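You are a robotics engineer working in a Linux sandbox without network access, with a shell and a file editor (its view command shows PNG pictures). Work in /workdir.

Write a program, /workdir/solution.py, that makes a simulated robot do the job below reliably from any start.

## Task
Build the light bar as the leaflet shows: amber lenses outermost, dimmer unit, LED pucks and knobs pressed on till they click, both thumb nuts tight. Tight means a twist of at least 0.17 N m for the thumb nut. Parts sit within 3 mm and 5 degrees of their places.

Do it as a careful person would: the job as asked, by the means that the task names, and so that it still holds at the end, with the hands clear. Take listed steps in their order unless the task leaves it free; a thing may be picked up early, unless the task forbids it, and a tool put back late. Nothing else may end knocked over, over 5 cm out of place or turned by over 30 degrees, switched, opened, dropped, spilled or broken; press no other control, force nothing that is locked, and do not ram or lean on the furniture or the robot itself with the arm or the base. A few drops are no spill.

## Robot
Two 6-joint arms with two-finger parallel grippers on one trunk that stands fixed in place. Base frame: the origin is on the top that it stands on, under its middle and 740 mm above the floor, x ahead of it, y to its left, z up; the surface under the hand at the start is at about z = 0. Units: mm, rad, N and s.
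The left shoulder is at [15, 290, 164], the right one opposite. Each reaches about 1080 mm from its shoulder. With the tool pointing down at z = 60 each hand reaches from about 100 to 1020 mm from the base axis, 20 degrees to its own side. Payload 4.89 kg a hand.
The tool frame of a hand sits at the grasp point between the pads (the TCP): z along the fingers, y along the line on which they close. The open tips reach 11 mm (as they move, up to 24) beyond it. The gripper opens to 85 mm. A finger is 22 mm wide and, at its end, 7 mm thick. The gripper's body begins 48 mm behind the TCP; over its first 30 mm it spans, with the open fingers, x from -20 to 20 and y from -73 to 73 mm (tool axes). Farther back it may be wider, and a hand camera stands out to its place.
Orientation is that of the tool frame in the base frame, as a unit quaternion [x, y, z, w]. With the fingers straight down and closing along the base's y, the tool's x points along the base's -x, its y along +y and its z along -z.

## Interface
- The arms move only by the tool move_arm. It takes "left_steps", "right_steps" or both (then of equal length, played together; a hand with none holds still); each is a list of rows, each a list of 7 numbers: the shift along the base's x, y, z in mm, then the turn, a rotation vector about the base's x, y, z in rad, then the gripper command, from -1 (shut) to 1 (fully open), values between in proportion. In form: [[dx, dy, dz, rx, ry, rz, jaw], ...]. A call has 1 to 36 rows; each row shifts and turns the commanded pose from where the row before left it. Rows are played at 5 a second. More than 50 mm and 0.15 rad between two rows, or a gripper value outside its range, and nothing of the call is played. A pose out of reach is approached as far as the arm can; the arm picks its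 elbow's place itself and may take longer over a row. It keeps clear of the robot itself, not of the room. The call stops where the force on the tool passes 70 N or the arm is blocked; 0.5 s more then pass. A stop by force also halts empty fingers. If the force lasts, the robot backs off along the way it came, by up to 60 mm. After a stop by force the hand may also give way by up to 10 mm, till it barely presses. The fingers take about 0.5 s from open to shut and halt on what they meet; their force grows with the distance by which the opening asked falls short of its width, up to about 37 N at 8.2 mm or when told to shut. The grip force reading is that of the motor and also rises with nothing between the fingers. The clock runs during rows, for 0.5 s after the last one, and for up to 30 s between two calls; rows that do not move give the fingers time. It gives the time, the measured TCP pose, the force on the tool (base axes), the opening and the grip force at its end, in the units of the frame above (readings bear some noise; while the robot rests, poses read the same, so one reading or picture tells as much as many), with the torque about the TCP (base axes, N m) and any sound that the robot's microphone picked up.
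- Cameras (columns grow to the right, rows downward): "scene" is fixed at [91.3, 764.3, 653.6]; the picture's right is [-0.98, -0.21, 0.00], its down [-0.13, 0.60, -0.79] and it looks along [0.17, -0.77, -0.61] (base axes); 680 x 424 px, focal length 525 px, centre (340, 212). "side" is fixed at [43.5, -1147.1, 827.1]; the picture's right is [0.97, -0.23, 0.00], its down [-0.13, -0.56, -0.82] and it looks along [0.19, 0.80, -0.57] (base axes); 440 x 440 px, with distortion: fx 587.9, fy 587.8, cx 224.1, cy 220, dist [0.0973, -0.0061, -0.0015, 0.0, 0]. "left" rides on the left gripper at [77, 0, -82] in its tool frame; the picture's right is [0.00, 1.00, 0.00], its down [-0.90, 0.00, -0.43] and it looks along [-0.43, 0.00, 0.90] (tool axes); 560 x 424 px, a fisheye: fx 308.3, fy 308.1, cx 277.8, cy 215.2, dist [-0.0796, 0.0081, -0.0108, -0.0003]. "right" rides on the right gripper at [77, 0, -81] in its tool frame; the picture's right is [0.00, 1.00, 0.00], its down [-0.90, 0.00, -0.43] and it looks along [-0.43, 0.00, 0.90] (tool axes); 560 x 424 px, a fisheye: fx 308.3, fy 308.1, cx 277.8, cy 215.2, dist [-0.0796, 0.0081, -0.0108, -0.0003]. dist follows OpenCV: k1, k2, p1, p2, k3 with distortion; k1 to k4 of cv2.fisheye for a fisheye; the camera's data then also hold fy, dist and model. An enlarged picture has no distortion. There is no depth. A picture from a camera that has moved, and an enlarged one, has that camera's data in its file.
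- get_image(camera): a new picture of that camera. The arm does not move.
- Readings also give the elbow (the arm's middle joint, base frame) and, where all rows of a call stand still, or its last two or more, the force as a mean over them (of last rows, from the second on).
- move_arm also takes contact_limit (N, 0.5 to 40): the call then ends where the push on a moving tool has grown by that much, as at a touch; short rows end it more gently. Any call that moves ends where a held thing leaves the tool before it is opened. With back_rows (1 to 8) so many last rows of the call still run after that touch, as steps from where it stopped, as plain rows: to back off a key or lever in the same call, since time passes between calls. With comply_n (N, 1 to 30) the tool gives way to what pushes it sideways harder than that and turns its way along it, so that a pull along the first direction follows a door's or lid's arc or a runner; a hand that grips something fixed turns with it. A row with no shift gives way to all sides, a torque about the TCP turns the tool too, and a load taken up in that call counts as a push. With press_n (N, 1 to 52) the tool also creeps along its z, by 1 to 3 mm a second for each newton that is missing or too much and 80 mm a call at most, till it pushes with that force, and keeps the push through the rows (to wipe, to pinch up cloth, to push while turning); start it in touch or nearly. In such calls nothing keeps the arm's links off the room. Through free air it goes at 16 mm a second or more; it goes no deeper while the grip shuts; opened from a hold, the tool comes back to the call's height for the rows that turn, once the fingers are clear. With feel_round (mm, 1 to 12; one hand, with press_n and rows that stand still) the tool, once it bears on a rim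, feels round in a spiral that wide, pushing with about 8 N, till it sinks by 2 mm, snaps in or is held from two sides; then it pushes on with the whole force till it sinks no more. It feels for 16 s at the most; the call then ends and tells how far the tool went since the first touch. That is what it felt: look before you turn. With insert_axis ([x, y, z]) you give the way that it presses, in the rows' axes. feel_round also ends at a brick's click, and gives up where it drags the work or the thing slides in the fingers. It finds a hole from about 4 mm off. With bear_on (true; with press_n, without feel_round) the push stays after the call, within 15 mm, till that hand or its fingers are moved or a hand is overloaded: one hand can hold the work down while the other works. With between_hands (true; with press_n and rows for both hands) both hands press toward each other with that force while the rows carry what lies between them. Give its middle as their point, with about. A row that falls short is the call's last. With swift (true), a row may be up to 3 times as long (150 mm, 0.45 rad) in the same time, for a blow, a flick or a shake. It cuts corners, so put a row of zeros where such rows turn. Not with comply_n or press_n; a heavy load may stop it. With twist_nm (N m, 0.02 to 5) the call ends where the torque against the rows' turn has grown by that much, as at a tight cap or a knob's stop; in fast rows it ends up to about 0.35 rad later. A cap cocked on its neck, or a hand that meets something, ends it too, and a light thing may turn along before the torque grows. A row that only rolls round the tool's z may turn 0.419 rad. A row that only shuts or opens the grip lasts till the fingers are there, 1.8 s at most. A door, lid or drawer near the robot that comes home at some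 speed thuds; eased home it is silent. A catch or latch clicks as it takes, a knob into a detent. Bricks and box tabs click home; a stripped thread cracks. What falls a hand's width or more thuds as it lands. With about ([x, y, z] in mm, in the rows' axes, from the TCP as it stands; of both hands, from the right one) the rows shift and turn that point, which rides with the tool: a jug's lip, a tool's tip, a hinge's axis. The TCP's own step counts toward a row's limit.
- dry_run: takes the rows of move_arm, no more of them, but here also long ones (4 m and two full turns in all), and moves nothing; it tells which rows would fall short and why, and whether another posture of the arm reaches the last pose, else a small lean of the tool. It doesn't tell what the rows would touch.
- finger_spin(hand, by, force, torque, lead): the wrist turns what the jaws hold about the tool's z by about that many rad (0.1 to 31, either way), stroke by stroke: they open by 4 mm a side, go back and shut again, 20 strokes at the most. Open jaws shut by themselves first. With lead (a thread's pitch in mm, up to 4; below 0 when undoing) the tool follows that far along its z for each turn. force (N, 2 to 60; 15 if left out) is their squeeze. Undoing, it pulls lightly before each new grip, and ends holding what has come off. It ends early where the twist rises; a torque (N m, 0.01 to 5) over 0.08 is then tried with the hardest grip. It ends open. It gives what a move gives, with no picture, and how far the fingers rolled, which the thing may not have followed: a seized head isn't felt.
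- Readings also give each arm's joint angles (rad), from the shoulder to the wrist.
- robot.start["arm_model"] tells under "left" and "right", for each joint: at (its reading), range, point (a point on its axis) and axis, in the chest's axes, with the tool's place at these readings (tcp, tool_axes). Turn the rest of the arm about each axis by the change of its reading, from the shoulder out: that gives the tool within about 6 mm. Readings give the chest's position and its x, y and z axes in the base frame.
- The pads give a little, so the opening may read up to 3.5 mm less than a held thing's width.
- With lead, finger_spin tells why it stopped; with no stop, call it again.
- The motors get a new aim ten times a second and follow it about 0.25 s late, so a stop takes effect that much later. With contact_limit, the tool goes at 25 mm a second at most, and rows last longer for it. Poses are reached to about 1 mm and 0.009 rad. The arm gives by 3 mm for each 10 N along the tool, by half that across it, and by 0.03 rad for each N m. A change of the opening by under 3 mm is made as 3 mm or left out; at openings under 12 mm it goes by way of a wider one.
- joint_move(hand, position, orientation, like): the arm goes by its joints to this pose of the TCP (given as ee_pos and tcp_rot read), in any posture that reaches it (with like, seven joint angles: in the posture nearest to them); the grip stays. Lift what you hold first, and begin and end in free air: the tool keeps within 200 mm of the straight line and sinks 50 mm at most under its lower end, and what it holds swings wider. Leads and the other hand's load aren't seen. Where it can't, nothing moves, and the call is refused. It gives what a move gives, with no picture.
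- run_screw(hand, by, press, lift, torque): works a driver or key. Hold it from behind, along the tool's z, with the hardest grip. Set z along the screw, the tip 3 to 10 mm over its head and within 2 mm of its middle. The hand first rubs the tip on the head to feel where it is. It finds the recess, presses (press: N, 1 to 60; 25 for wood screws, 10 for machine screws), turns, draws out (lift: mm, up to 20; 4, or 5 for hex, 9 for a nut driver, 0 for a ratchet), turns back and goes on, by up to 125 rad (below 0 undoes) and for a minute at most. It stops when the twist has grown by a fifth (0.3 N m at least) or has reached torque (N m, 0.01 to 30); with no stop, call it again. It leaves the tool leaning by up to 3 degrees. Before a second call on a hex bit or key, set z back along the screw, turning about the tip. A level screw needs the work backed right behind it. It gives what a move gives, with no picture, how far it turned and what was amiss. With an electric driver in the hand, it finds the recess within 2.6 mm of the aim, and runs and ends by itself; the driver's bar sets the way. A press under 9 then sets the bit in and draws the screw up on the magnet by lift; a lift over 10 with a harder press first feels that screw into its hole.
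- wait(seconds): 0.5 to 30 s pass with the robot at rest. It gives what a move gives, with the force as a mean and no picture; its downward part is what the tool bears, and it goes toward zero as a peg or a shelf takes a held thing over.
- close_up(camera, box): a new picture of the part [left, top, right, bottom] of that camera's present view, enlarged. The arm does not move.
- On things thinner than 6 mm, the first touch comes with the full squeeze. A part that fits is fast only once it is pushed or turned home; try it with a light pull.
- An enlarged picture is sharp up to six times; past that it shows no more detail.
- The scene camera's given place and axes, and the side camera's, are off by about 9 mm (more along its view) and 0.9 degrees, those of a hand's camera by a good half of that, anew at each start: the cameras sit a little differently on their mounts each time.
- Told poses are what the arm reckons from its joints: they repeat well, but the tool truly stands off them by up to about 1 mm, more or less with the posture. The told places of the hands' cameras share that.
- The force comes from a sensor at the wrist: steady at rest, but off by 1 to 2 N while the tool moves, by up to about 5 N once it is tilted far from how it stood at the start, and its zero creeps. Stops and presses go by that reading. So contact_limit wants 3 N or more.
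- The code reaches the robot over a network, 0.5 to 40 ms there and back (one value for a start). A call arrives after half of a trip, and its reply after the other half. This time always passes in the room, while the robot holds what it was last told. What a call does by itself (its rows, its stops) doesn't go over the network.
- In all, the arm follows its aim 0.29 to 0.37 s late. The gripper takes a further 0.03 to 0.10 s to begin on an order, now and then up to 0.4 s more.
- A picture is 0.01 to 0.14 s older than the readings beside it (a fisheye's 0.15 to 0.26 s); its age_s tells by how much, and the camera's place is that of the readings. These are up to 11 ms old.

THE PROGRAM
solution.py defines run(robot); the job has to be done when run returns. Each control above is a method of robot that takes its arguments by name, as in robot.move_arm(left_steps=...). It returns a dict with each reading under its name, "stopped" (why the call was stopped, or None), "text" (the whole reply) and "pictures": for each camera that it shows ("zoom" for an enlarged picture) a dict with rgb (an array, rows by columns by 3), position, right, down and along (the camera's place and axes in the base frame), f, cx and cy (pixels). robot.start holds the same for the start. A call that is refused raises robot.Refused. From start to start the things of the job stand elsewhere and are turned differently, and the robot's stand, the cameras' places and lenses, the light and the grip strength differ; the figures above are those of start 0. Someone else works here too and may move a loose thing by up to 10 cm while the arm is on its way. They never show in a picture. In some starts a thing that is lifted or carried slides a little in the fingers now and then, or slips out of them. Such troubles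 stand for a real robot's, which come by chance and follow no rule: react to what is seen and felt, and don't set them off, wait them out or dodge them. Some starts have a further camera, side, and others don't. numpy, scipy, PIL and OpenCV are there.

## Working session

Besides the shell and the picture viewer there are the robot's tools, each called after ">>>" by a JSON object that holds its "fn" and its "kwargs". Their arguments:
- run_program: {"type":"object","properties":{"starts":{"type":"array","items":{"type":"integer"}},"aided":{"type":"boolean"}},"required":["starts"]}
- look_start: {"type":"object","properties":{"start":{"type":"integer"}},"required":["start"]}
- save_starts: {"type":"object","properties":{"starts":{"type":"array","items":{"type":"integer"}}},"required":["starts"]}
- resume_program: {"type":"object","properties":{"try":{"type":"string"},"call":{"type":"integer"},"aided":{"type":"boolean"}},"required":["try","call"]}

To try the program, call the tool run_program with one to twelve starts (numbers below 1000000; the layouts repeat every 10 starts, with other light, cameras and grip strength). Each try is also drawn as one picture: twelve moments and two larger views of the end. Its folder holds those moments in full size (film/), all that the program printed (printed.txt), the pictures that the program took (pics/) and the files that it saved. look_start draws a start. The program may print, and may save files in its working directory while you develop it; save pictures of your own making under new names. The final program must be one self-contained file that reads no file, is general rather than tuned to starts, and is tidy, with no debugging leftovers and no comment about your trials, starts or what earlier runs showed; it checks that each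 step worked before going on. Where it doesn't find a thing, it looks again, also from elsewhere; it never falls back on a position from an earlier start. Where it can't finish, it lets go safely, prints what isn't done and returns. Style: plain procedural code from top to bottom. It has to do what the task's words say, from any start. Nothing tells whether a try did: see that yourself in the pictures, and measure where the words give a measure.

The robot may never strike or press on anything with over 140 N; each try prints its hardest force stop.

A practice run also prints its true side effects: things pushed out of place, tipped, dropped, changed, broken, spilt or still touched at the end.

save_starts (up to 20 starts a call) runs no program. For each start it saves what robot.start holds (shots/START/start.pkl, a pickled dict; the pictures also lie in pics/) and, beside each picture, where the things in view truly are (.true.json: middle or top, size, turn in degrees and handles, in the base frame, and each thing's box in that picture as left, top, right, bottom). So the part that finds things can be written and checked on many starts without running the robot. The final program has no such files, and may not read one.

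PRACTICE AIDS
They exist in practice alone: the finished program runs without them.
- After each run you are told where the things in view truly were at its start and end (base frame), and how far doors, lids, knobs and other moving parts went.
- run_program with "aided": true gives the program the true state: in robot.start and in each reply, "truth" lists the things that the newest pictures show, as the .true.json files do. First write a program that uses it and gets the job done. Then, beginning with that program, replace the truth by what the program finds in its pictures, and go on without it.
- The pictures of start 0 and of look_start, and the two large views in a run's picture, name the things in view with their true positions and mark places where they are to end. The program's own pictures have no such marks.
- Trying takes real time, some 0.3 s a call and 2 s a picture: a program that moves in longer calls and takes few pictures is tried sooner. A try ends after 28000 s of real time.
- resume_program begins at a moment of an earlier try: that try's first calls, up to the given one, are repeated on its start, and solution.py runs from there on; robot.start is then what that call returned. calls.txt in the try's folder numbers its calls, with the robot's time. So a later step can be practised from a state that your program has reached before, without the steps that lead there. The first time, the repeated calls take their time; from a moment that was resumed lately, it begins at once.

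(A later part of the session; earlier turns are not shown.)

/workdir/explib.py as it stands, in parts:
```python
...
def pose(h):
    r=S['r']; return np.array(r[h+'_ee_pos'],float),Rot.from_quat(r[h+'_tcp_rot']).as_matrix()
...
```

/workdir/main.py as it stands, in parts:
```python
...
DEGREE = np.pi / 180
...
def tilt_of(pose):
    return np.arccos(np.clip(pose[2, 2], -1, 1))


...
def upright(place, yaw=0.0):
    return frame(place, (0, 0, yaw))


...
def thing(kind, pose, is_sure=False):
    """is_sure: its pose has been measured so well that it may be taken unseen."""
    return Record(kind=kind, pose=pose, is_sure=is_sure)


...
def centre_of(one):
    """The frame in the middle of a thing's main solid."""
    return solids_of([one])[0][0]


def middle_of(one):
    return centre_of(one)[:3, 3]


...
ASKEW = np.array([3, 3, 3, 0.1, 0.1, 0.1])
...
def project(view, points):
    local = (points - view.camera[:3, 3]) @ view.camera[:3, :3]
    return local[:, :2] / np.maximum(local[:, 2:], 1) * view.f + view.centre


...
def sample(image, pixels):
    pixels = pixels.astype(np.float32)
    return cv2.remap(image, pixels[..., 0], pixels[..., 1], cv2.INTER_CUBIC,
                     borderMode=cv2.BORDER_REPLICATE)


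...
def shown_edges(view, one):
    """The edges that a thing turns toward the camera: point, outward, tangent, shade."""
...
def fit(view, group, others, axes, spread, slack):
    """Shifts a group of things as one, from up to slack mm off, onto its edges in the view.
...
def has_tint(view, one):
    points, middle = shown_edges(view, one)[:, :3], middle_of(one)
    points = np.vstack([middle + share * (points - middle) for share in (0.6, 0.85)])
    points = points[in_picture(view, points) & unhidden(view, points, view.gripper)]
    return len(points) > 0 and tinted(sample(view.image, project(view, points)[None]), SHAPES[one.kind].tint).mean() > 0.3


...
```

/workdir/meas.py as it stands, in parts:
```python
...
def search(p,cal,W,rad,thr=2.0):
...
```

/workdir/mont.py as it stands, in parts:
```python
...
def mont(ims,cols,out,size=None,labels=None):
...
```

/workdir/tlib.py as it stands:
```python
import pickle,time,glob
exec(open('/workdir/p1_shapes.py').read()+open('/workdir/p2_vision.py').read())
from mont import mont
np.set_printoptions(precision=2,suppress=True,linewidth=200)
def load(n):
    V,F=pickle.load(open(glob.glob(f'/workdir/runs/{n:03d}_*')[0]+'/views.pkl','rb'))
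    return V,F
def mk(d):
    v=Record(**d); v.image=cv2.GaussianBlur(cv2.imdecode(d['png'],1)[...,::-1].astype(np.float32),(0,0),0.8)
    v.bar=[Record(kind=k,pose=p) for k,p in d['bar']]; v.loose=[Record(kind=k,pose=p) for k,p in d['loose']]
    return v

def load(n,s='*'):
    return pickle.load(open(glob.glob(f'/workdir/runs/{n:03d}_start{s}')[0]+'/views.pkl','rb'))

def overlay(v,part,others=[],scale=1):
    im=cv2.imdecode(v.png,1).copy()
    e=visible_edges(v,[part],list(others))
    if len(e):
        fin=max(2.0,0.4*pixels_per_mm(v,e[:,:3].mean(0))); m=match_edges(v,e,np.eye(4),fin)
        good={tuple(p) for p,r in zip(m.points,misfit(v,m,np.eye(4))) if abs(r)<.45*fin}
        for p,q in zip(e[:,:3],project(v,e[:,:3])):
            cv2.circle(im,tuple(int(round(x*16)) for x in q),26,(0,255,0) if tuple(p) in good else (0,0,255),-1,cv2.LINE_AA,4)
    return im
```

>>> {"fn": "run_program", "kwargs": {"starts": [8], "aided": true}}

```text
start 8: the program ran to its end; ended at 27 s after 1522 calls; force stops 0; side effects: none; picture: runs/021_start8/film.png
truly, at the start (base frame, mm): heat sink middle [181.0, -70.0, 40.0], turned 117.0 degrees; reflector cup middle [330.0, 360.0, 21.0], turned -102.0 degrees; amber lens middle [253.0, -302.0, 13.0], turned -92.0 degrees; reflector cup middle [401.0, 347.0, 21.0], turned -102.0 degrees; opal lens middle [323.0, -378.0, 13.0], turned -92.0 degrees; reflector cup middle [384.0, 277.0, 21.0], turned -102.0 degrees; opal lens middle [249.0, -374.0, 13.0], turned -92.0 degrees; reflector cup middle [371.0, 205.0, 21.0], turned -102.0 degrees; amber lens middle [326.0, -302.0, 13.0], turned -92.0 degrees; light bar cover middle [392.0, -32.0, 23.0], turned -93.0 degrees; spacer sleeve middle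 [246.0, -450.0, 25.0], turned -92.0 degrees; spacer sleeve middle [306.0, -452.0, 25.0], turned -92.0 degrees; dimmer unit middle [255.0, 372.0, 32.0], turned -99.0 degrees; led puck middle [236.0, 296.0, 10.0], turned -102.0 degrees; led puck middle [227.0, 233.0, 10.0], turned -102.0 degrees; led puck middle [293.0, 217.0, 10.0], turned -102.0 degrees
truly, at the end (base frame, mm): heat sink middle [181.0, -70.0, 40.0], turned 117.0 degrees; reflector cup middle [330.0, 360.0, 21.0], turned -102.0 degrees; amber lens middle [253.0, -302.0, 13.0], turned -92.0 degrees; reflector cup middle [401.0, 347.0, 21.0], turned -102.0 degrees; opal lens middle [323.0, -378.0, 13.0], turned -92.0 degrees; reflector cup middle [384.0, 277.0, 21.0], turned -102.0 degrees; opal lens middle [249.0, -374.0, 13.0], turned -92.0 degrees; reflector cup middle [371.0, 205.0, 21.0], turned -102.0 degrees; amber lens middle [326.0, -302.0, 13.0], turned -92.0 degrees; light bar cover middle [392.0, -32.0, 23.0], turned -93.0 degrees; spacer sleeve middle [246.0, -450.0, 25.0], turned -92.0 degrees; spacer sleeve middle [306.0, -452.0, 25.0], turned -92.0 degrees; dimmer unit middle [255.0, 372.0, 32.0], turned -99.0 degrees; led puck middle [236.0, 296.0, 10.0], turned -102.0 degrees; led puck middle [227.0, 233.0, 10.0], turned -102.0 degrees; led puck middle [293.0, 217.0, 10.0], turned -102.0 degrees
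left
  360 0 0 0 0 0 0 0 0 
  320 0 0 0 0 0 0 0 3 
  280 0 0 0 0 0 0 3 5 
  240 0 0 0 3 3 5 5 5 
  200 4 5 5 5 5 5 5 5 
  160 5 5 5 5 5 5 5 5 
  120 5 5 5 5 5 5 5 5 
   80 5 5 5 5 5 5 5 5 
   40 5 5 5 5 5 5 5 5 
    0 5 5 5 5 5 5 5 5 
  -40 5 5 5 5 5 5 5 5 
  -80 5 5 5 5 5 5 5 5 
 -120 5 5 5 5 5 5 5 5 
 -160 0 0 0 2 4 5 5 5 
 -200 0 0 0 0 0 0 2 4 
 -240 0 0 0 0 0 0 0 2 
 -280 0 0 0 0 0 0 0 0 
 -320 0 0 0 0 0 0 0 0 
 -360 0 0 0 0 0 0 0 1 
right
  360 0 0 0 0 0 0 0 1 
  320 0 0 0 0 0 0 0 0 
  280 0 0 0 0 0 0 0 0 
  240 0 0 0 0 0 0 0 2 
  200 0 0 0 0 0 0 2 4 
  160 0 0 0 2 4 5 5 5 
  120 5 5 5 5 5 5 5 5 
   80 5 5 5 5 5 5 5 5 
   40 5 5 5 5 5 5 5 5 
    0 5 5 5 5 5 5 5 5 
  -40 5 5 5 5 5 5 5 5 
  -80 5 5 5 5 5 5 5 5 
 -120 5 5 5 5 5 5 5 5 
 -160 5 5 5 5 5 5 5 5 
 -200 4 5 5 5 5 5 5 5 
 -240 0 0 0 3 3 5 5 5 
 -280 0 0 0 0 0 0 3 5 
 -320 0 0 0 0 0 0 0 3 
 -360 0 0 0 0 0 0 0 0 
Not done: dimmer unit, LED puck, LED puck, LED puck, LED puck, reflector cup, reflector cup, reflector cup, reflector cup, amber lens, amber lens, opal lens, opal lens, spacer sleeve, spacer sleeve, cover, thumb nut, thumb nut, knob, knob
END calls 1522 dry 1520 views 0 real 159 bar 3
```

```bash
cd /workdir && python3 - <<'EOF'
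import re,glob,numpy as np
for d in sorted(glob.glob('runs/020_*')):
    L=open(d+'/log.txt').read().split('\n'); on=False
    for i,l in enumerate(L):
        t=l.strip()
        if t.startswith('> install'): on='knob' in t; k=0; name=t.split()[2]
        if on and t.startswith('< look_at_held'): held=t[20:]
        if on and t.startswith('#') and "'contact_limit': 10" in t:
            e=L[i+1].strip()
            print(d[-2:],name,k,t.split()[3],re.search(r"F \[.*?\] T \[.*?\]",t)[0],e[9:].split(' F')[0],re.sub('array','',held)); k+=1
EOF
```

```text
44 knob@15.0 0 r F [-0.1, -0.2, 1.3] T [0.01, -0.11, -0.01] [ 0.03  0.18 14.1 ] [0.27 4.73 0.5 ] (([-0.74,  0.09, 26.31]), ([-0.15,  0.05]))
44 knob@15.0 1 r F [-0.5, -0.3, 2.3] T [0.0, -0.16, -0.02] [0.13 0.06 7.55] [-0.11  3.75  0.4 ] (([-0.97,  0.25, 26.5 ]), ([-0.09,  0.03]))
44 knob@-15.0 0 r F [-0.5, -0.5, 1.3] T [0.02, -0.15, -0.04] [ 0.01 -0.09 12.89] [ 3.87 -4.    0.83] (([-0.6,  0. , 27.1]), ([-0.27,  0.39]))
44 knob@-15.0 1 r F [-0.6, -0.4, 1.4] T [0.04, -0.16, 0.01] [ 0.06 -0.42 13.88] [ 0.54  4.   -0.27] (([-0.28,  0.25, 26.48]), ([-0.24,  0.62]))
44 knob@-15.0 2 r F [-0.6, -0.3, 1.5] T [0.03, -0.18, -0.01] [-0.27 -0.07 13.51] [ 0.23  2.01 -0.78] (([-0.79,  0.11, 26.83]), ([-0.23,  0.73]))
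44 knob@-15.0 3 r F [-0.7, 0.3, 2.0] T [0.0, -0.15, -0.02] [0.5  0.48 7.77] [ 0.3   1.71 -0.58] (([-0.67, -0.03, 26.45]), ([-0.22,  0.75]))
45 knob@15.0 0 r F [0.8, 0.0, 0.1] T [0.03, 0.14, 0.0] [ 0.32  0.24 12.86] [ 1.78  4.14 -7.6 ] (([ 0.47, -0.9 , 27.68]), ([-0.06,  0.25]))
45 knob@15.0 1 r F [1.2, 0.0, 1.4] T [0.07, 0.14, 0.04] [ 0.   -0.24  7.62] [-1.45  3.45  0.59] (([-0.01, -1.03, 27.23]), ([-0.07,  0.32]))
45 knob@-15.0 0 r F [0.5, 0.2, 0.8] T [0.0, 0.09, 0.0] [-0.06  0.01  7.65] [ 1.51 -4.54 -0.32] (([ 0.21, -0.95, 27.92]), ([-0.12,  0.02]))
46 knob@15.0 0 r F [-0.5, 0.2, 1.4] T [-0.07, -0.04, -0.02] [ 0.36 -0.55  7.85] [1.15 2.57 1.4 ] (([ 0.21, -0.66, 26.88]), ([-0.  ,  0.25]))
46 knob@-15.0 0 r F [-0.5, 0.2, 1.5] T [-0.04, -0.01, -0.02] [ 0.35 -0.25  7.6 ] [ 1.01 -2.63 -2.83] (([ 0.26, -0.52, 26.22]), ([-0.02, -0.1 ]))
47 knob@15.0 0 r F [0.8, -1.3, -0.8] T [0.13, 0.04, 0.01] [-0.1   0.15 12.91] [-3.13 -2.06 -2.52] (([-0.68,  0.24, 27.2 ]), ([-0.  , -0.02]))
47 knob@15.0 1 r F [0.8, -1.2, 0.8] T [0.14, 0.09, 0.01] [0.1  0.06 7.63] [-1.82 -0.93  4.47] (([-0.71,  0.06, 27.02]), ([ 0.05, -0.1 ]))
47 knob@-15.0 0 r F [0.4, -1.2, 0.1] T [0.16, 0.06, 0.02] [-0.15 -0.11 13.18] [-2.73 -1.74 -1.3 ] (([-0.11,  0.32, 27.41]), ([-0.15, -0.03]))
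47 knob@-15.0 1 r F [0.3, -1.1, 1.3] T [0.15, 0.07, 0.02] [ 0.38 -0.14  7.42] [ 2.76 -1.17  0.29] (([-0.52,  0.15, 27.66]), ([-0.15,  0.07]))
49 knob@15.0 0 r F [0.5, 0.0, 1.1] T [0.02, 0.05, -0.02] [ 0.01 -0.14  7.35] [-1.99 -3.53 -3.69] (([-0.35,  0.01, 27.76]), ([0.08, 0.37]))
49 knob@-15.0 0 r F [0.2, 0.3, 0.8] T [-0.07, 0.03, 0.0] [-0.54  0.21 13.86] [ 2.36 -6.25  2.92] (([-0.23,  0.1 , 27.66]), ([-0.25, -0.04]))
49 knob@-15.0 1 r F [0.5, -0.1, 0.6] T [-0.01, 0.08, -0.01] [ 0.28 -0.02 14.79] [-0.85  5.11  3.44] (([-0.04,  0.1 , 27.78]), ([-0.47, -0.02]))
49 knob@-15.0 2 r F [0.4, 0.1, 0.6] T [-0.03, 0.06, -0.01] [ 0.08 -0.52 13.32] [-3.91 -2.42  3.15] (([-0.1 ,  0.21, 28.16]), ([-0.46, -0.07]))
49 knob@-15.0 3 r F [0.6, 0.2, -0.4] T [-0.02, 0.07, -0.03] [ 0.04  0.19 14.31] [ 0.66  0.72 -2.24] (([ 0.34, -0.12, 27.71]), ([-0.45, -0.02]))
49 knob@-15.0 4 r F [1.0, -0.1, 0.8] T [0.0, 0.04, -0.01] [ 0.57 -0.31 14.21] [-3.6  -0.51  7.99] (([-0.11, -0.24, 27.88]), ([-0.69,  0.07]))
49 knob@-15.0 5 r F [0.0, 0.4, 0.8] T [-0.06, 0.03, 0.0] [-0.22 -0.07 14.15] [ 0.37  0.04 -2.15] (([-0.05,  0.19, 27.99]), ([-0.79,  0.04]))
49 knob@-15.0 6 l F [0.8, 0.0, 1.2] T [0.04, 0.1, 0.04] [-0.02  0.06  7.84] [ 0.87 -6.7   2.59] (([ 0.66, -0.28, 27.19]), ([0.13, 0.11]))
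50 knob@15.0 0 r F [-0.2, 0.1, 1.7] T [-0.04, 0.02, 0.02] [ 0.42 -0.07  7.75] [-4.38  0.41  0.93] (([-0.19,  0.68, 27.62]), ([-0.26, -0.15]))
50 knob@-15.0 0 r F [-0.1, 0.2, 1.5] T [-0.01, -0.02, 0.01] [0.46 0.29 6.58] [-3.13  4.5   3.26] (([-0.44,  0.57, 28.11]), ([-0.45, -0.13]))
51 knob@15.0 0 r F [0.1, -0.7, 0.3] T [0.1, 0.02, 0.03] [ 0.42 -0.65 13.51] [ 3.94 -5.13 -1.62] (([ 0.75, -0.83, 26.16]), ([ 0.13, -0.61]))
51 knob@15.0 1 r F [0.3, -0.3, 0.2] T [0.04, 0.02, 0.04] [-0.27  0.04 13.39] [ 1.11 -2.71 -1.63] (([ 0.83, -0.61, 26.39]), ([-0.13, -0.81]))
51 knob@15.0 2 r F [0.1, -0.4, 0.4] T [0.02, 0.01, 0.02] [ 0.5   0.11 14.65] [-3.66  3.66 -2.94] (([ 1.11, -0.79, 26.39]), ([-0.82, -0.73]))
51 knob@15.0 3 r F [-0.2, 0.1, 1.7] T [0.01, -0.02, 0.02] [0.02 0.43 7.5 ] [ 1.73 -3.42 -2.27] (([ 1.02, -0.91, 25.99]), ([-0.96, -0.33]))
51 knob@-15.0 0 r F [0.4, -0.5, 0.9] T [0.01, 0.06, 0.03] [-0.31  0.16 13.21] [-0.15 -2.89  1.5 ] (([ 0.03, -0.51, 26.87]), ([-0.42, -0.38]))
51 knob@-15.0 1 r F [-0.1, -0.2, 1.5] T [0.04, 0.01, 0.03] [ 0.37 -0.13  7.24] [ 0.62 -3.11  2.65] (([-0.11, -0.64, 27.21]), ([-0.63, -0.44]))
52 knob@15.0 0 r F [0.3, 0.0, 1.1] T [-0.03, 0.1, -0.01] [ 0.08  0.05 13.69] [-3.5  -2.13  4.31] (([-0.21,  0.03, 26.49]), ([-0.12, -0.11]))
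52 knob@15.0 1 r F [0.3, -0.2, 0.7] T [0.0, 0.07, -0.01] [ 0.18 -0.15 13.17] [ 1.05  3.8  -4.47] (([ 0.13, -0.19, 27.01]), ([-0.11, -0.05]))
52 knob@15.0 2 r F [0.5, -0.5, 1.3] T [0.03, 0.1, -0.01] [ 0.27  0.15 14.1 ] [-3.1  -3.17  2.58] (([ 0.15, -0.09, 26.81]), ([-0.17,  0.03]))
52 knob@15.0 3 r F [0.8, 0.4, 1.4] T [-0.03, 0.09, -0.01] [0.29 0.31 7.38] [ 1.85  1.72 -5.91] (([ 0.08, -0.22, 26.71]), ([-0.14, -0.02]))
52 knob@-15.0 0 r F [0.9, 0.7, 1.3] T [-0.06, 0.12, 0.0] [ 0.36 -0.06  6.74] [-4.86 -1.33 -4.37] (([-0.16, -0.27, 27.51]), ([-0.03,  0.01]))
53 knob@15.0 0 r F [0.6, 0.0, 0.5] T [-0.02, 0.1, 0.02] [-0.06  0.12 13.49] [-0.87 -0.57 -3.92] (([ 0.07,  0.11, 26.51]), ([-0.22, -0.08]))
53 knob@15.0 1 r F [0.3, 0.0, 0.9] T [-0.06, 0.08, 0.02] [ 0.03  0.32 13.84] [-2.79 -0.11 -3.71] (([ 0.27,  0.41, 26.28]), ([-0.27, -0.16]))
53 knob@15.0 2 r F [0.5, -0.1, 1.3] T [-0.02, 0.08, 0.03] [ 0.23 -0.51 14.15] [ 2.23 -1.83 -3.4 ] (([ 0.07,  0.47, 26.26]), ([-0.13, -0.14]))
53 knob@15.0 3 r F [0.6, 0.3, 1.2] T [-0.01, 0.09, 0.02] [-0.05  0.61  7.33] [-3.47 -2.01 -1.41] (([ 0.13,  0.14, 26.57]), ([-0.2 , -0.14]))
53 knob@-15.0 0 r F [0.5, 0.2, 0.7] T [-0.02, 0.08, 0.02] [0.19 0.22 7.45] [-2.25  2.73 -1.67] (([ 0.14,  0.26, 27.03]), ([-0.4 ,  0.02]))
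```

```bash
cd /workdir && awk '/install  thumb nut@141/,/< install/' runs/020_start44/log.txt | grep -v "ident v.* thumb nut $\|look_at_bar\|fit v.*heat sink\|> sight\|> insp\|< insp" | cut -c1-190 | head -120
```

```text
> install  thumb nut@141.0 #695 real1616
  > pick  thumb nut[375.07, -281.2, 4.4, 90.0, 0.0] thumb nut@141.0 #695 real1616
    > plan_grasp  thumb nut[375.07, -281.2, 4.4, 90.0, 0.0] thumb nut@141.0 #695 real1616
    < plan_grasp (right,0.79,0.00,0,0,rank0.1) 
    > look_at_part  right thumb nut[375.07, -281.2, 4.4, 90.0, 0.0] #700 real1622
      fit v84 thumb nut 1 sup 0.94/86 [-0.1  -0.08  0.01] [0.09 0.13 0.  ] res 0.30
      fit v84 thumb nut 1 sup 0.23/86 [ 1.   -1.3  -0.39] [0.04 0.02 0.  ] res 0.56
      ident v84 thumb nut [0.94/76 t0 [ 373.9 -281.7    4.4]]
    < look_at_part thumb nut[373.94, -281.72, 4.42, 90.0, 0.16] 
    err done [ 0.25  0.2  -0.26] [ 3.38 -2.93  3.11] F [-0.4, 0.0, 0.7]
  < pick None HELD
  > is_fast  #704 real1635
  < is_fast False pull 0.8
  > lower_onto_seat  thumb nut@141.0 #706 real1637
    > hover_by_seat  thumb nut@141.0 #707 real1639
      #709 t1125.8 move r 20  [248.6, 151.1, 121.6] F [-0.5, 0.0, 0.7] T [0.04, -0.11, -0.03] w 0.0 heard: thud|stopped in row 19 (right hand): the held thing left the tool; the commanded po
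    < hover_by_seat None 
  < lower_onto_seat False 
  > fell_into_seat  thumb nut@141.0 #709 real1643
      fit v86 thumb nut 1 sup 0.09/85 [-2.7   0.75  4.21] [-0.45  6.84  0.  ] res 0.31
      fit v88 thumb nut 1 sup 0.14/85 [-3.66  2.01 -1.34] [ 5.62 13.23  0.  ] res 0.27
  < fell_into_seat None 
  > survey  #723 real1658
  < survey None ([('thumb', [282.6, 115.5, 0.0]), ('thumb', [349.9, -231.0, 4.4]), ('knob', [422.7, -373.7, 4.4]), ('knob', [400.5, -328.8, 4.4])], [([276.0, 337.0, 6.5, -0.0, 0.0], [126.0, 
  > pick  thumb nut[282.56, 115.48, 0.0, 90.0, 0.0] thumb nut@141.0 #737 real1674
    > plan_grasp  thumb nut[282.56, 115.48, 0.0, 90.0, 0.0] thumb nut@141.0 #737 real1674
    < plan_grasp (left,0.00,0.00,0,0,rank1.8) 
    > look_at_part  left thumb nut[282.56, 115.48, 0.0, 90.0, 0.0] #742 real1681
    < look_at_part None 
  < pick None NOTHELD
  > fell_into_seat  thumb nut@141.0 #745 real1691
      fit v95 thumb nut 1 sup 0.07/85 [-2.95  3.39  0.46] [-3.57  0.81  0.  ] res 0.33
      fit v97 thumb nut 1 sup 0.12/86 [-3.82  0.34  4.99] [-4.95  8.81 -0.  ] res 0.32
  < fell_into_seat None 
  > survey  #758 real1703
    > seek  thumb nut (v98,v99,v100,v101) #772 real1718
        ident v102 thumb nut [0.91/71 t15 [282.6 114.4  -3. ]] [0.61/31 t169 [282.8 114.4  -1.3]]
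        ident v102 thumb nut [0.90/69 t15 [282.5 114.6  -2.2]] [0.60/29 t168 [282.7 114.5  -0.5]]
        ident v103 thumb nut [0.90/69 t16 [280.8 115.   -3.2]] [0.72/42 t3 [282.9 116.5   2.9]]
        ident v103 thumb nut [0.84/59 t15 [280.8 115.5  -2.3]]
      < sightings (R,R,R,R) [68 0.88 [283.2, 112.32, -1.33, 89.37, 14.66]] [64 0.85 [279.16, 113.46, -1.3, 17.53, 15.18]]
        ident v104 thumb nut [0.89/67 t1 [281.6 116.5   1.8]] [0.67/29 t26 [287.3 109.9 -14.3]]
        ident v104 thumb nut [0.91/65 t0 [281.6 116.5   1.8]] [0.61/19 t52 [283.3 114.5   0.6]]
        ident v104 thumb nut [0.85/18 t63 [230.  111.5  54.9]] [0.81/17 t62 [223.3 119.6  60.3]]
        ident v105 thumb nut [0.90/69 t0 [282.1 116.4   1.3]] [0.74/41 t19 [281.5 113.8  -4.9]]
        ident v105 thumb nut [0.88/65 t0 [282.2 116.4   1.5]] [0.64/24 t33 [281.6 114.2  -1.1]]
        ident v105 thumb nut [0.65/8 t61 [221.9 112.9  50. ]] [0.65/8 t71 [231.7 113.3  47.7]]
      < sightings (R,R,R,R) [69 0.90 [281.54, 116.34, 1.7, 0.0, 1.05]] [52 0.71 [281.13, 111.71, -3.15, 0.55, 15.27]]
      < sightings () 
      < sightings () 
        ident v110 thumb nut [0.86/57 t1 [281.4 116.    1.8]]
        ident v110 thumb nut [0.69/10 t43 [227.6 109.9  53.8]] [0.69/10 t42 [231.3 109.   46.3]]
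        ident v111 thumb nut [0.73/12 t44 [228.6 115.6  53. ]]
      < sightings (R,R,R,R) [44 0.86 [281.8, 116.08, 1.33, 14.61, 1.97]]
        ident v112 thumb nut [0.73/12 t40 [231.8 -98.1  57.9]] [0.69/10 t35 [233.3 -95.1  53.7]]
        ident v113 thumb nut [0.78/18 t63 [ 230.  -100.2   49.5]] [0.81/16 t40 [227.1 -95.9  50.6]]
      < sightings () 
        ident v114 thumb nut [0.95/51 t1 [280.7 117.1   2.9]] [0.65/18 t31 [276.  121.1  11.9]]
        ident v114 thumb nut [0.78/15 t50 [231.2 111.7  49.8]] [0.69/12 t69 [230.2 107.7  49.3]]
        ident v114 thumb nut [0.61/25 t119 [222.8 124.7  77.4]]
        ident v115 thumb nut [0.77/14 t61 [227.6 110.   54.1]] [0.66/10 t78 [221.6 111.5  52. ]]
      < sightings (R,R,R,R) [81 0.60 [281.75, 116.32, 1.07, -104.21, 1.12]] [52 0.81 [282.41, 112.42, -2.17, 0.07, 14.03]]
        ident v116 thumb nut [0.74/13 t37 [231.6 -94.4  55.3]] [0.62/8 t90 [231.4 -89.9  51.1]]
        ident v117 thumb nut [0.69/10 t52 [225.7 -92.4  51.3]] [0.66/10 t102 [221.7 -91.9  46.9]]
      < sightings () 
    < seek True thumb nut[281.75, 116.32, 0.14, -104.21, 1.12]
  < survey None ([('thumb', [281.7, 116.3, 0.1]), ('knob', [422.2, -373.8, 4.4]), ('thumb', [350.0, -231.0, 4.4]), ('knob', [400.3, -328.9, 4.4])], [([276.0, 339.0, 6.5, -0.0, 0.0], [126.0, 
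  > pick  thumb nut[281.75, 116.32, 0.14, -104.21, 1.12] thumb nut@141.0 #842 real2253
    > plan_grasp  thumb nut[281.75, 116.32, 0.14, -104.21, 1.12] thumb nut@141.0 #842 real2253
    < plan_grasp (left,0.00,0.00,0,0,rank2.2) 
    > look_at_part  left thumb nut[281.75, 116.32, 0.14, -104.21, 1.12] #847 real2270
    < look_at_part None 
  < pick None NOTHELD
  > fell_into_seat  thumb nut@141.0 #850 real2278
      fit v120 thumb nut 1 sup 0.08/85 [-2.94  3.42  0.57] [-3.95  0.76 -0.  ] res 0.23
      fit v122 thumb nut 1 sup 0.09/85 [-0.51  0.71  0.01] [-0.89 -0.7  -0.  ] res 0.33
  < fell_into_seat None 
  > survey  #863 real2288
    > seek  thumb nut (v123,v124,v125,v126) #877 real2302
        ident v127 thumb nut [0.93/75 t16 [282.6 114.3  -3.7]]
        ident v127 thumb nut [0.87/65 t15 [282.8 114.8  -2.5]] [0.62/34 t165 [282.5 114.3  -0.2]]
        ident v128 thumb nut [0.90/69 t16 [280.8 115.1  -3.2]] [0.61/24 t75 [272.5 114.8  17.7]]
        ident v128 thumb nut [0.87/65 t15 [280.7 115.7  -2.2]]
      < sightings (R,R,R,R) [45 0.85 [279.13, 113.42, -1.41, 74.06, 15.37]] [45 0.88 [283.3, 112.12, -1.87, 103.85, 15.19]]
        ident v129 thumb nut [0.87/68 t1 [281.9 116.2   1.2]] [0.62/21 t52 [283.7 114.1  -0.3]]
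        ident v129 thumb nut [0.89/62 t0 [281.7 116.5   1.9]] [0.61/19 t53 [283.4 114.4   0.8]]
        ident v129 thumb nut [0.81/17 t59 [223.6 112.8  50.3]] [0.73/12 t63 [230.  111.5  55. ]]
        ident v130 thumb nut [0.87/64 t1 [282.2 116.5   0.9]] [0.64/24 t33 [281.8 114.3  -1.4]]
        ident v130 thumb nut [0.87/64 t0 [282.2 116.6   1.2]] [0.63/22 t33 [281.8 114.4  -1.1]]
        ident v130 thumb nut [0.69/10 t75 [233.4 114.6  49.8]] [0.61/8 t109 [221.1 108.1  49.8]]
      < sightings (R,R,R,R) [44 0.87 [281.99, 116.06, 1.2, 0.0, 0.76]] [35 0.72 [281.73, 111.68, -3.27, -45.6, 15.95]]
      < sightings () 
      < sightings () 
        ident v135 thumb nut [0.88/62 t2 [281.2 116.    1.7]]
        ident v135 thumb nut [0.69/10 t54 [225.5 106.6  42.5]] [0.65/8 t42 [229.8 111.7  56.9]]
        ident v135 thumb nut [0.61/19 t15 [226.9 119.6  87.4]]
        ident v136 thumb nut [0.69/10 t42 [229.4 114.2  54.8]] [0.69/10 t33 [224.8 114.7  58.3]]
      < sightings (R,R,R,R) [30 0.88 [281.43, 115.47, 2.75, -7.3, 1.51]]
        ident v137 thumb nut [0.69/10 t35 [233.5 -94.2  50.8]] [0.65/8 t57 [225.4 -94.5  49.8]]
        ident v138 thumb nut [0.81/16 t43 [228.2 -91.4  63.8]] [0.73/12 t38 [227.4 -96.6  50.1]]
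      < sightings () 
        ident v139 thumb nut [0.98/52 t0 [281.1 116.7   2.4]] [0.63/16 t31 [276.2 121.1  12.1]]
        ident v139 thumb nut [0.78/15 t49 [231.4 111.6  49.7]] [0.73/12 t57 [222.7 112.5  54.2]]
        ident v140 thumb nut [0.72/14 t81 [223.4 111.7  55. ]] [0.62/12 t107 [220.2 109.2  45.5]]
      < sightings (R,R,R,R) [33 0.81 [281.96, 116.48, 1.33, -43.94, 0.72]] [31 0.74 [283.0, 112.14, -2.6, -15.19, 14.89]]
        ident v141 thumb nut [0.78/15 t47 [226.9 -92.3  51.3]] [0.65/8 t50 [229.3 -90.6  52.8]]
        ident v142 thumb nut [0.69/10 t45 [227.2 -92.7  54.8]] [0.62/6 t55 [230.2 -93.8  54. ]]
      < sightings () 
    < seek True thumb nut[279.13, 113.42, 1.86, 74.06, 15.37]
  < survey None ([('thumb', [279.1, 113.4, 1.9]), ('knob', [400.1, -329.1, 4.4]), ('thumb', [350.1, -231.1, 4.4]), ('knob', [422.6, -373.7, 4.4])], [([276.0, 338.0, 6.5, -0.0, 0.0], [126.0, 
  > pick  thumb nut[279.13, 113.42, 1.86, 74.06, 15.37] thumb nut@141.0 #947 real2736
    > plan_grasp  thumb nut[279.13, 113.42, 1.86, 74.06, 15.37] thumb nut@141.0 #947 real2736
    < plan_grasp None 
  < pick None NOTHELD
  > fell_into_seat  thumb nut@141.0 #948 real2750
      fit v144 thumb nut 1 sup 0.07/85 [-2.58  2.96  0.95] [-1.91 -0.42 -0.  ] res 0.04
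      fit v146 thumb nut 1 sup 0.12/85 [-2.6   1.37  1.57] [ 0.37  2.36 -0.  ] res 0.34
  < fell_into_seat None 
  > survey  #961 real2761
    > seek  thumb nut (v147,v148,v149,v150) #975 real2776
```

```bash
cd /workdir && cat > t27.py <<'EOF'
from tlib import *
V,F=load(20,'44')
print([(i,v['call'],v['by']) for i,v in enumerate(V) if v['by']=='look_at_part' and i>84])
nut=thing('thumb nut',upright((281.7,116.3,0)))
ims=[];lab=[]
for i in (93,102,103,104):
    v=mk(V[i]); ims+= [cv2.imdecode(v.png,1),overlay(v,nut,v.bar)]; lab+=[str(i)]*2
    r=fit(v,[nut],v.bar,centre_of(nut),ASKEW,2.5); print(i,r.support,r.score, has_tint(v,nut), r.pose[:3,3], tilt_of(r.pose)/DEGREE)
    points, middle = shown_edges(v, nut)[:, :3], middle_of(nut)
    points = np.vstack([middle + share * (points - middle) for share in (0.6, 0.85)])
    c=sample(v.image, project(v, points)[None])[0]; print(np.percentile(c,[20,50,80],axis=0).round(), np.percentile(c[:,::2]/c[:,1:2],[20,50,80],axis=0))
mont(ims,4,'v/a.png',480,lab)
EOF
python3 t27.py
```

```text
[(93, 744, 'look_at_part'), (118, 849, 'look_at_part'), (191, 1150, 'look_at_part'), (195, 1180, 'look_at_part'), (199, 1209, 'look_at_part'), (205, 1254, 'look_at_part')]
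93 0.0 0 False [281.7 116.3   0. ] 0.0
[[ 27.  23.   2.]
 [ 59.  30.   9.]
 [134.  76.  25.]] [[1.02 0.04]
 [1.72 0.35]
 [1.76 0.93]]
102 0.8235294117647058 55 True [283.54 113.02  -1.61] 12.06122476044152
[[ 29.  24.   7.]
 [ 69.  55.  21.]
 [115.  93.  42.]] [[1.16 0.34]
 [1.24 0.42]
 [1.28 0.45]]
103 0.7647058823529411 45 True [279.01 114.24  -1.84] 13.008119181749912
[[ 42.  31.   8.]
 [213. 178.  91.]
 [231. 198. 102.]] [[1.15 0.27]
 [1.18 0.5 ]
 [1.3  0.53]]
104 0.8902439024390244 64 True [281.57 116.32   1.64] 1.0151379692499152
[[ 18.  17.   4.]
 [ 96.  76.  32.]
 [117.  94.  40.]] [[1.14 0.29]
 [1.24 0.42]
 [1.26 0.43]]
```

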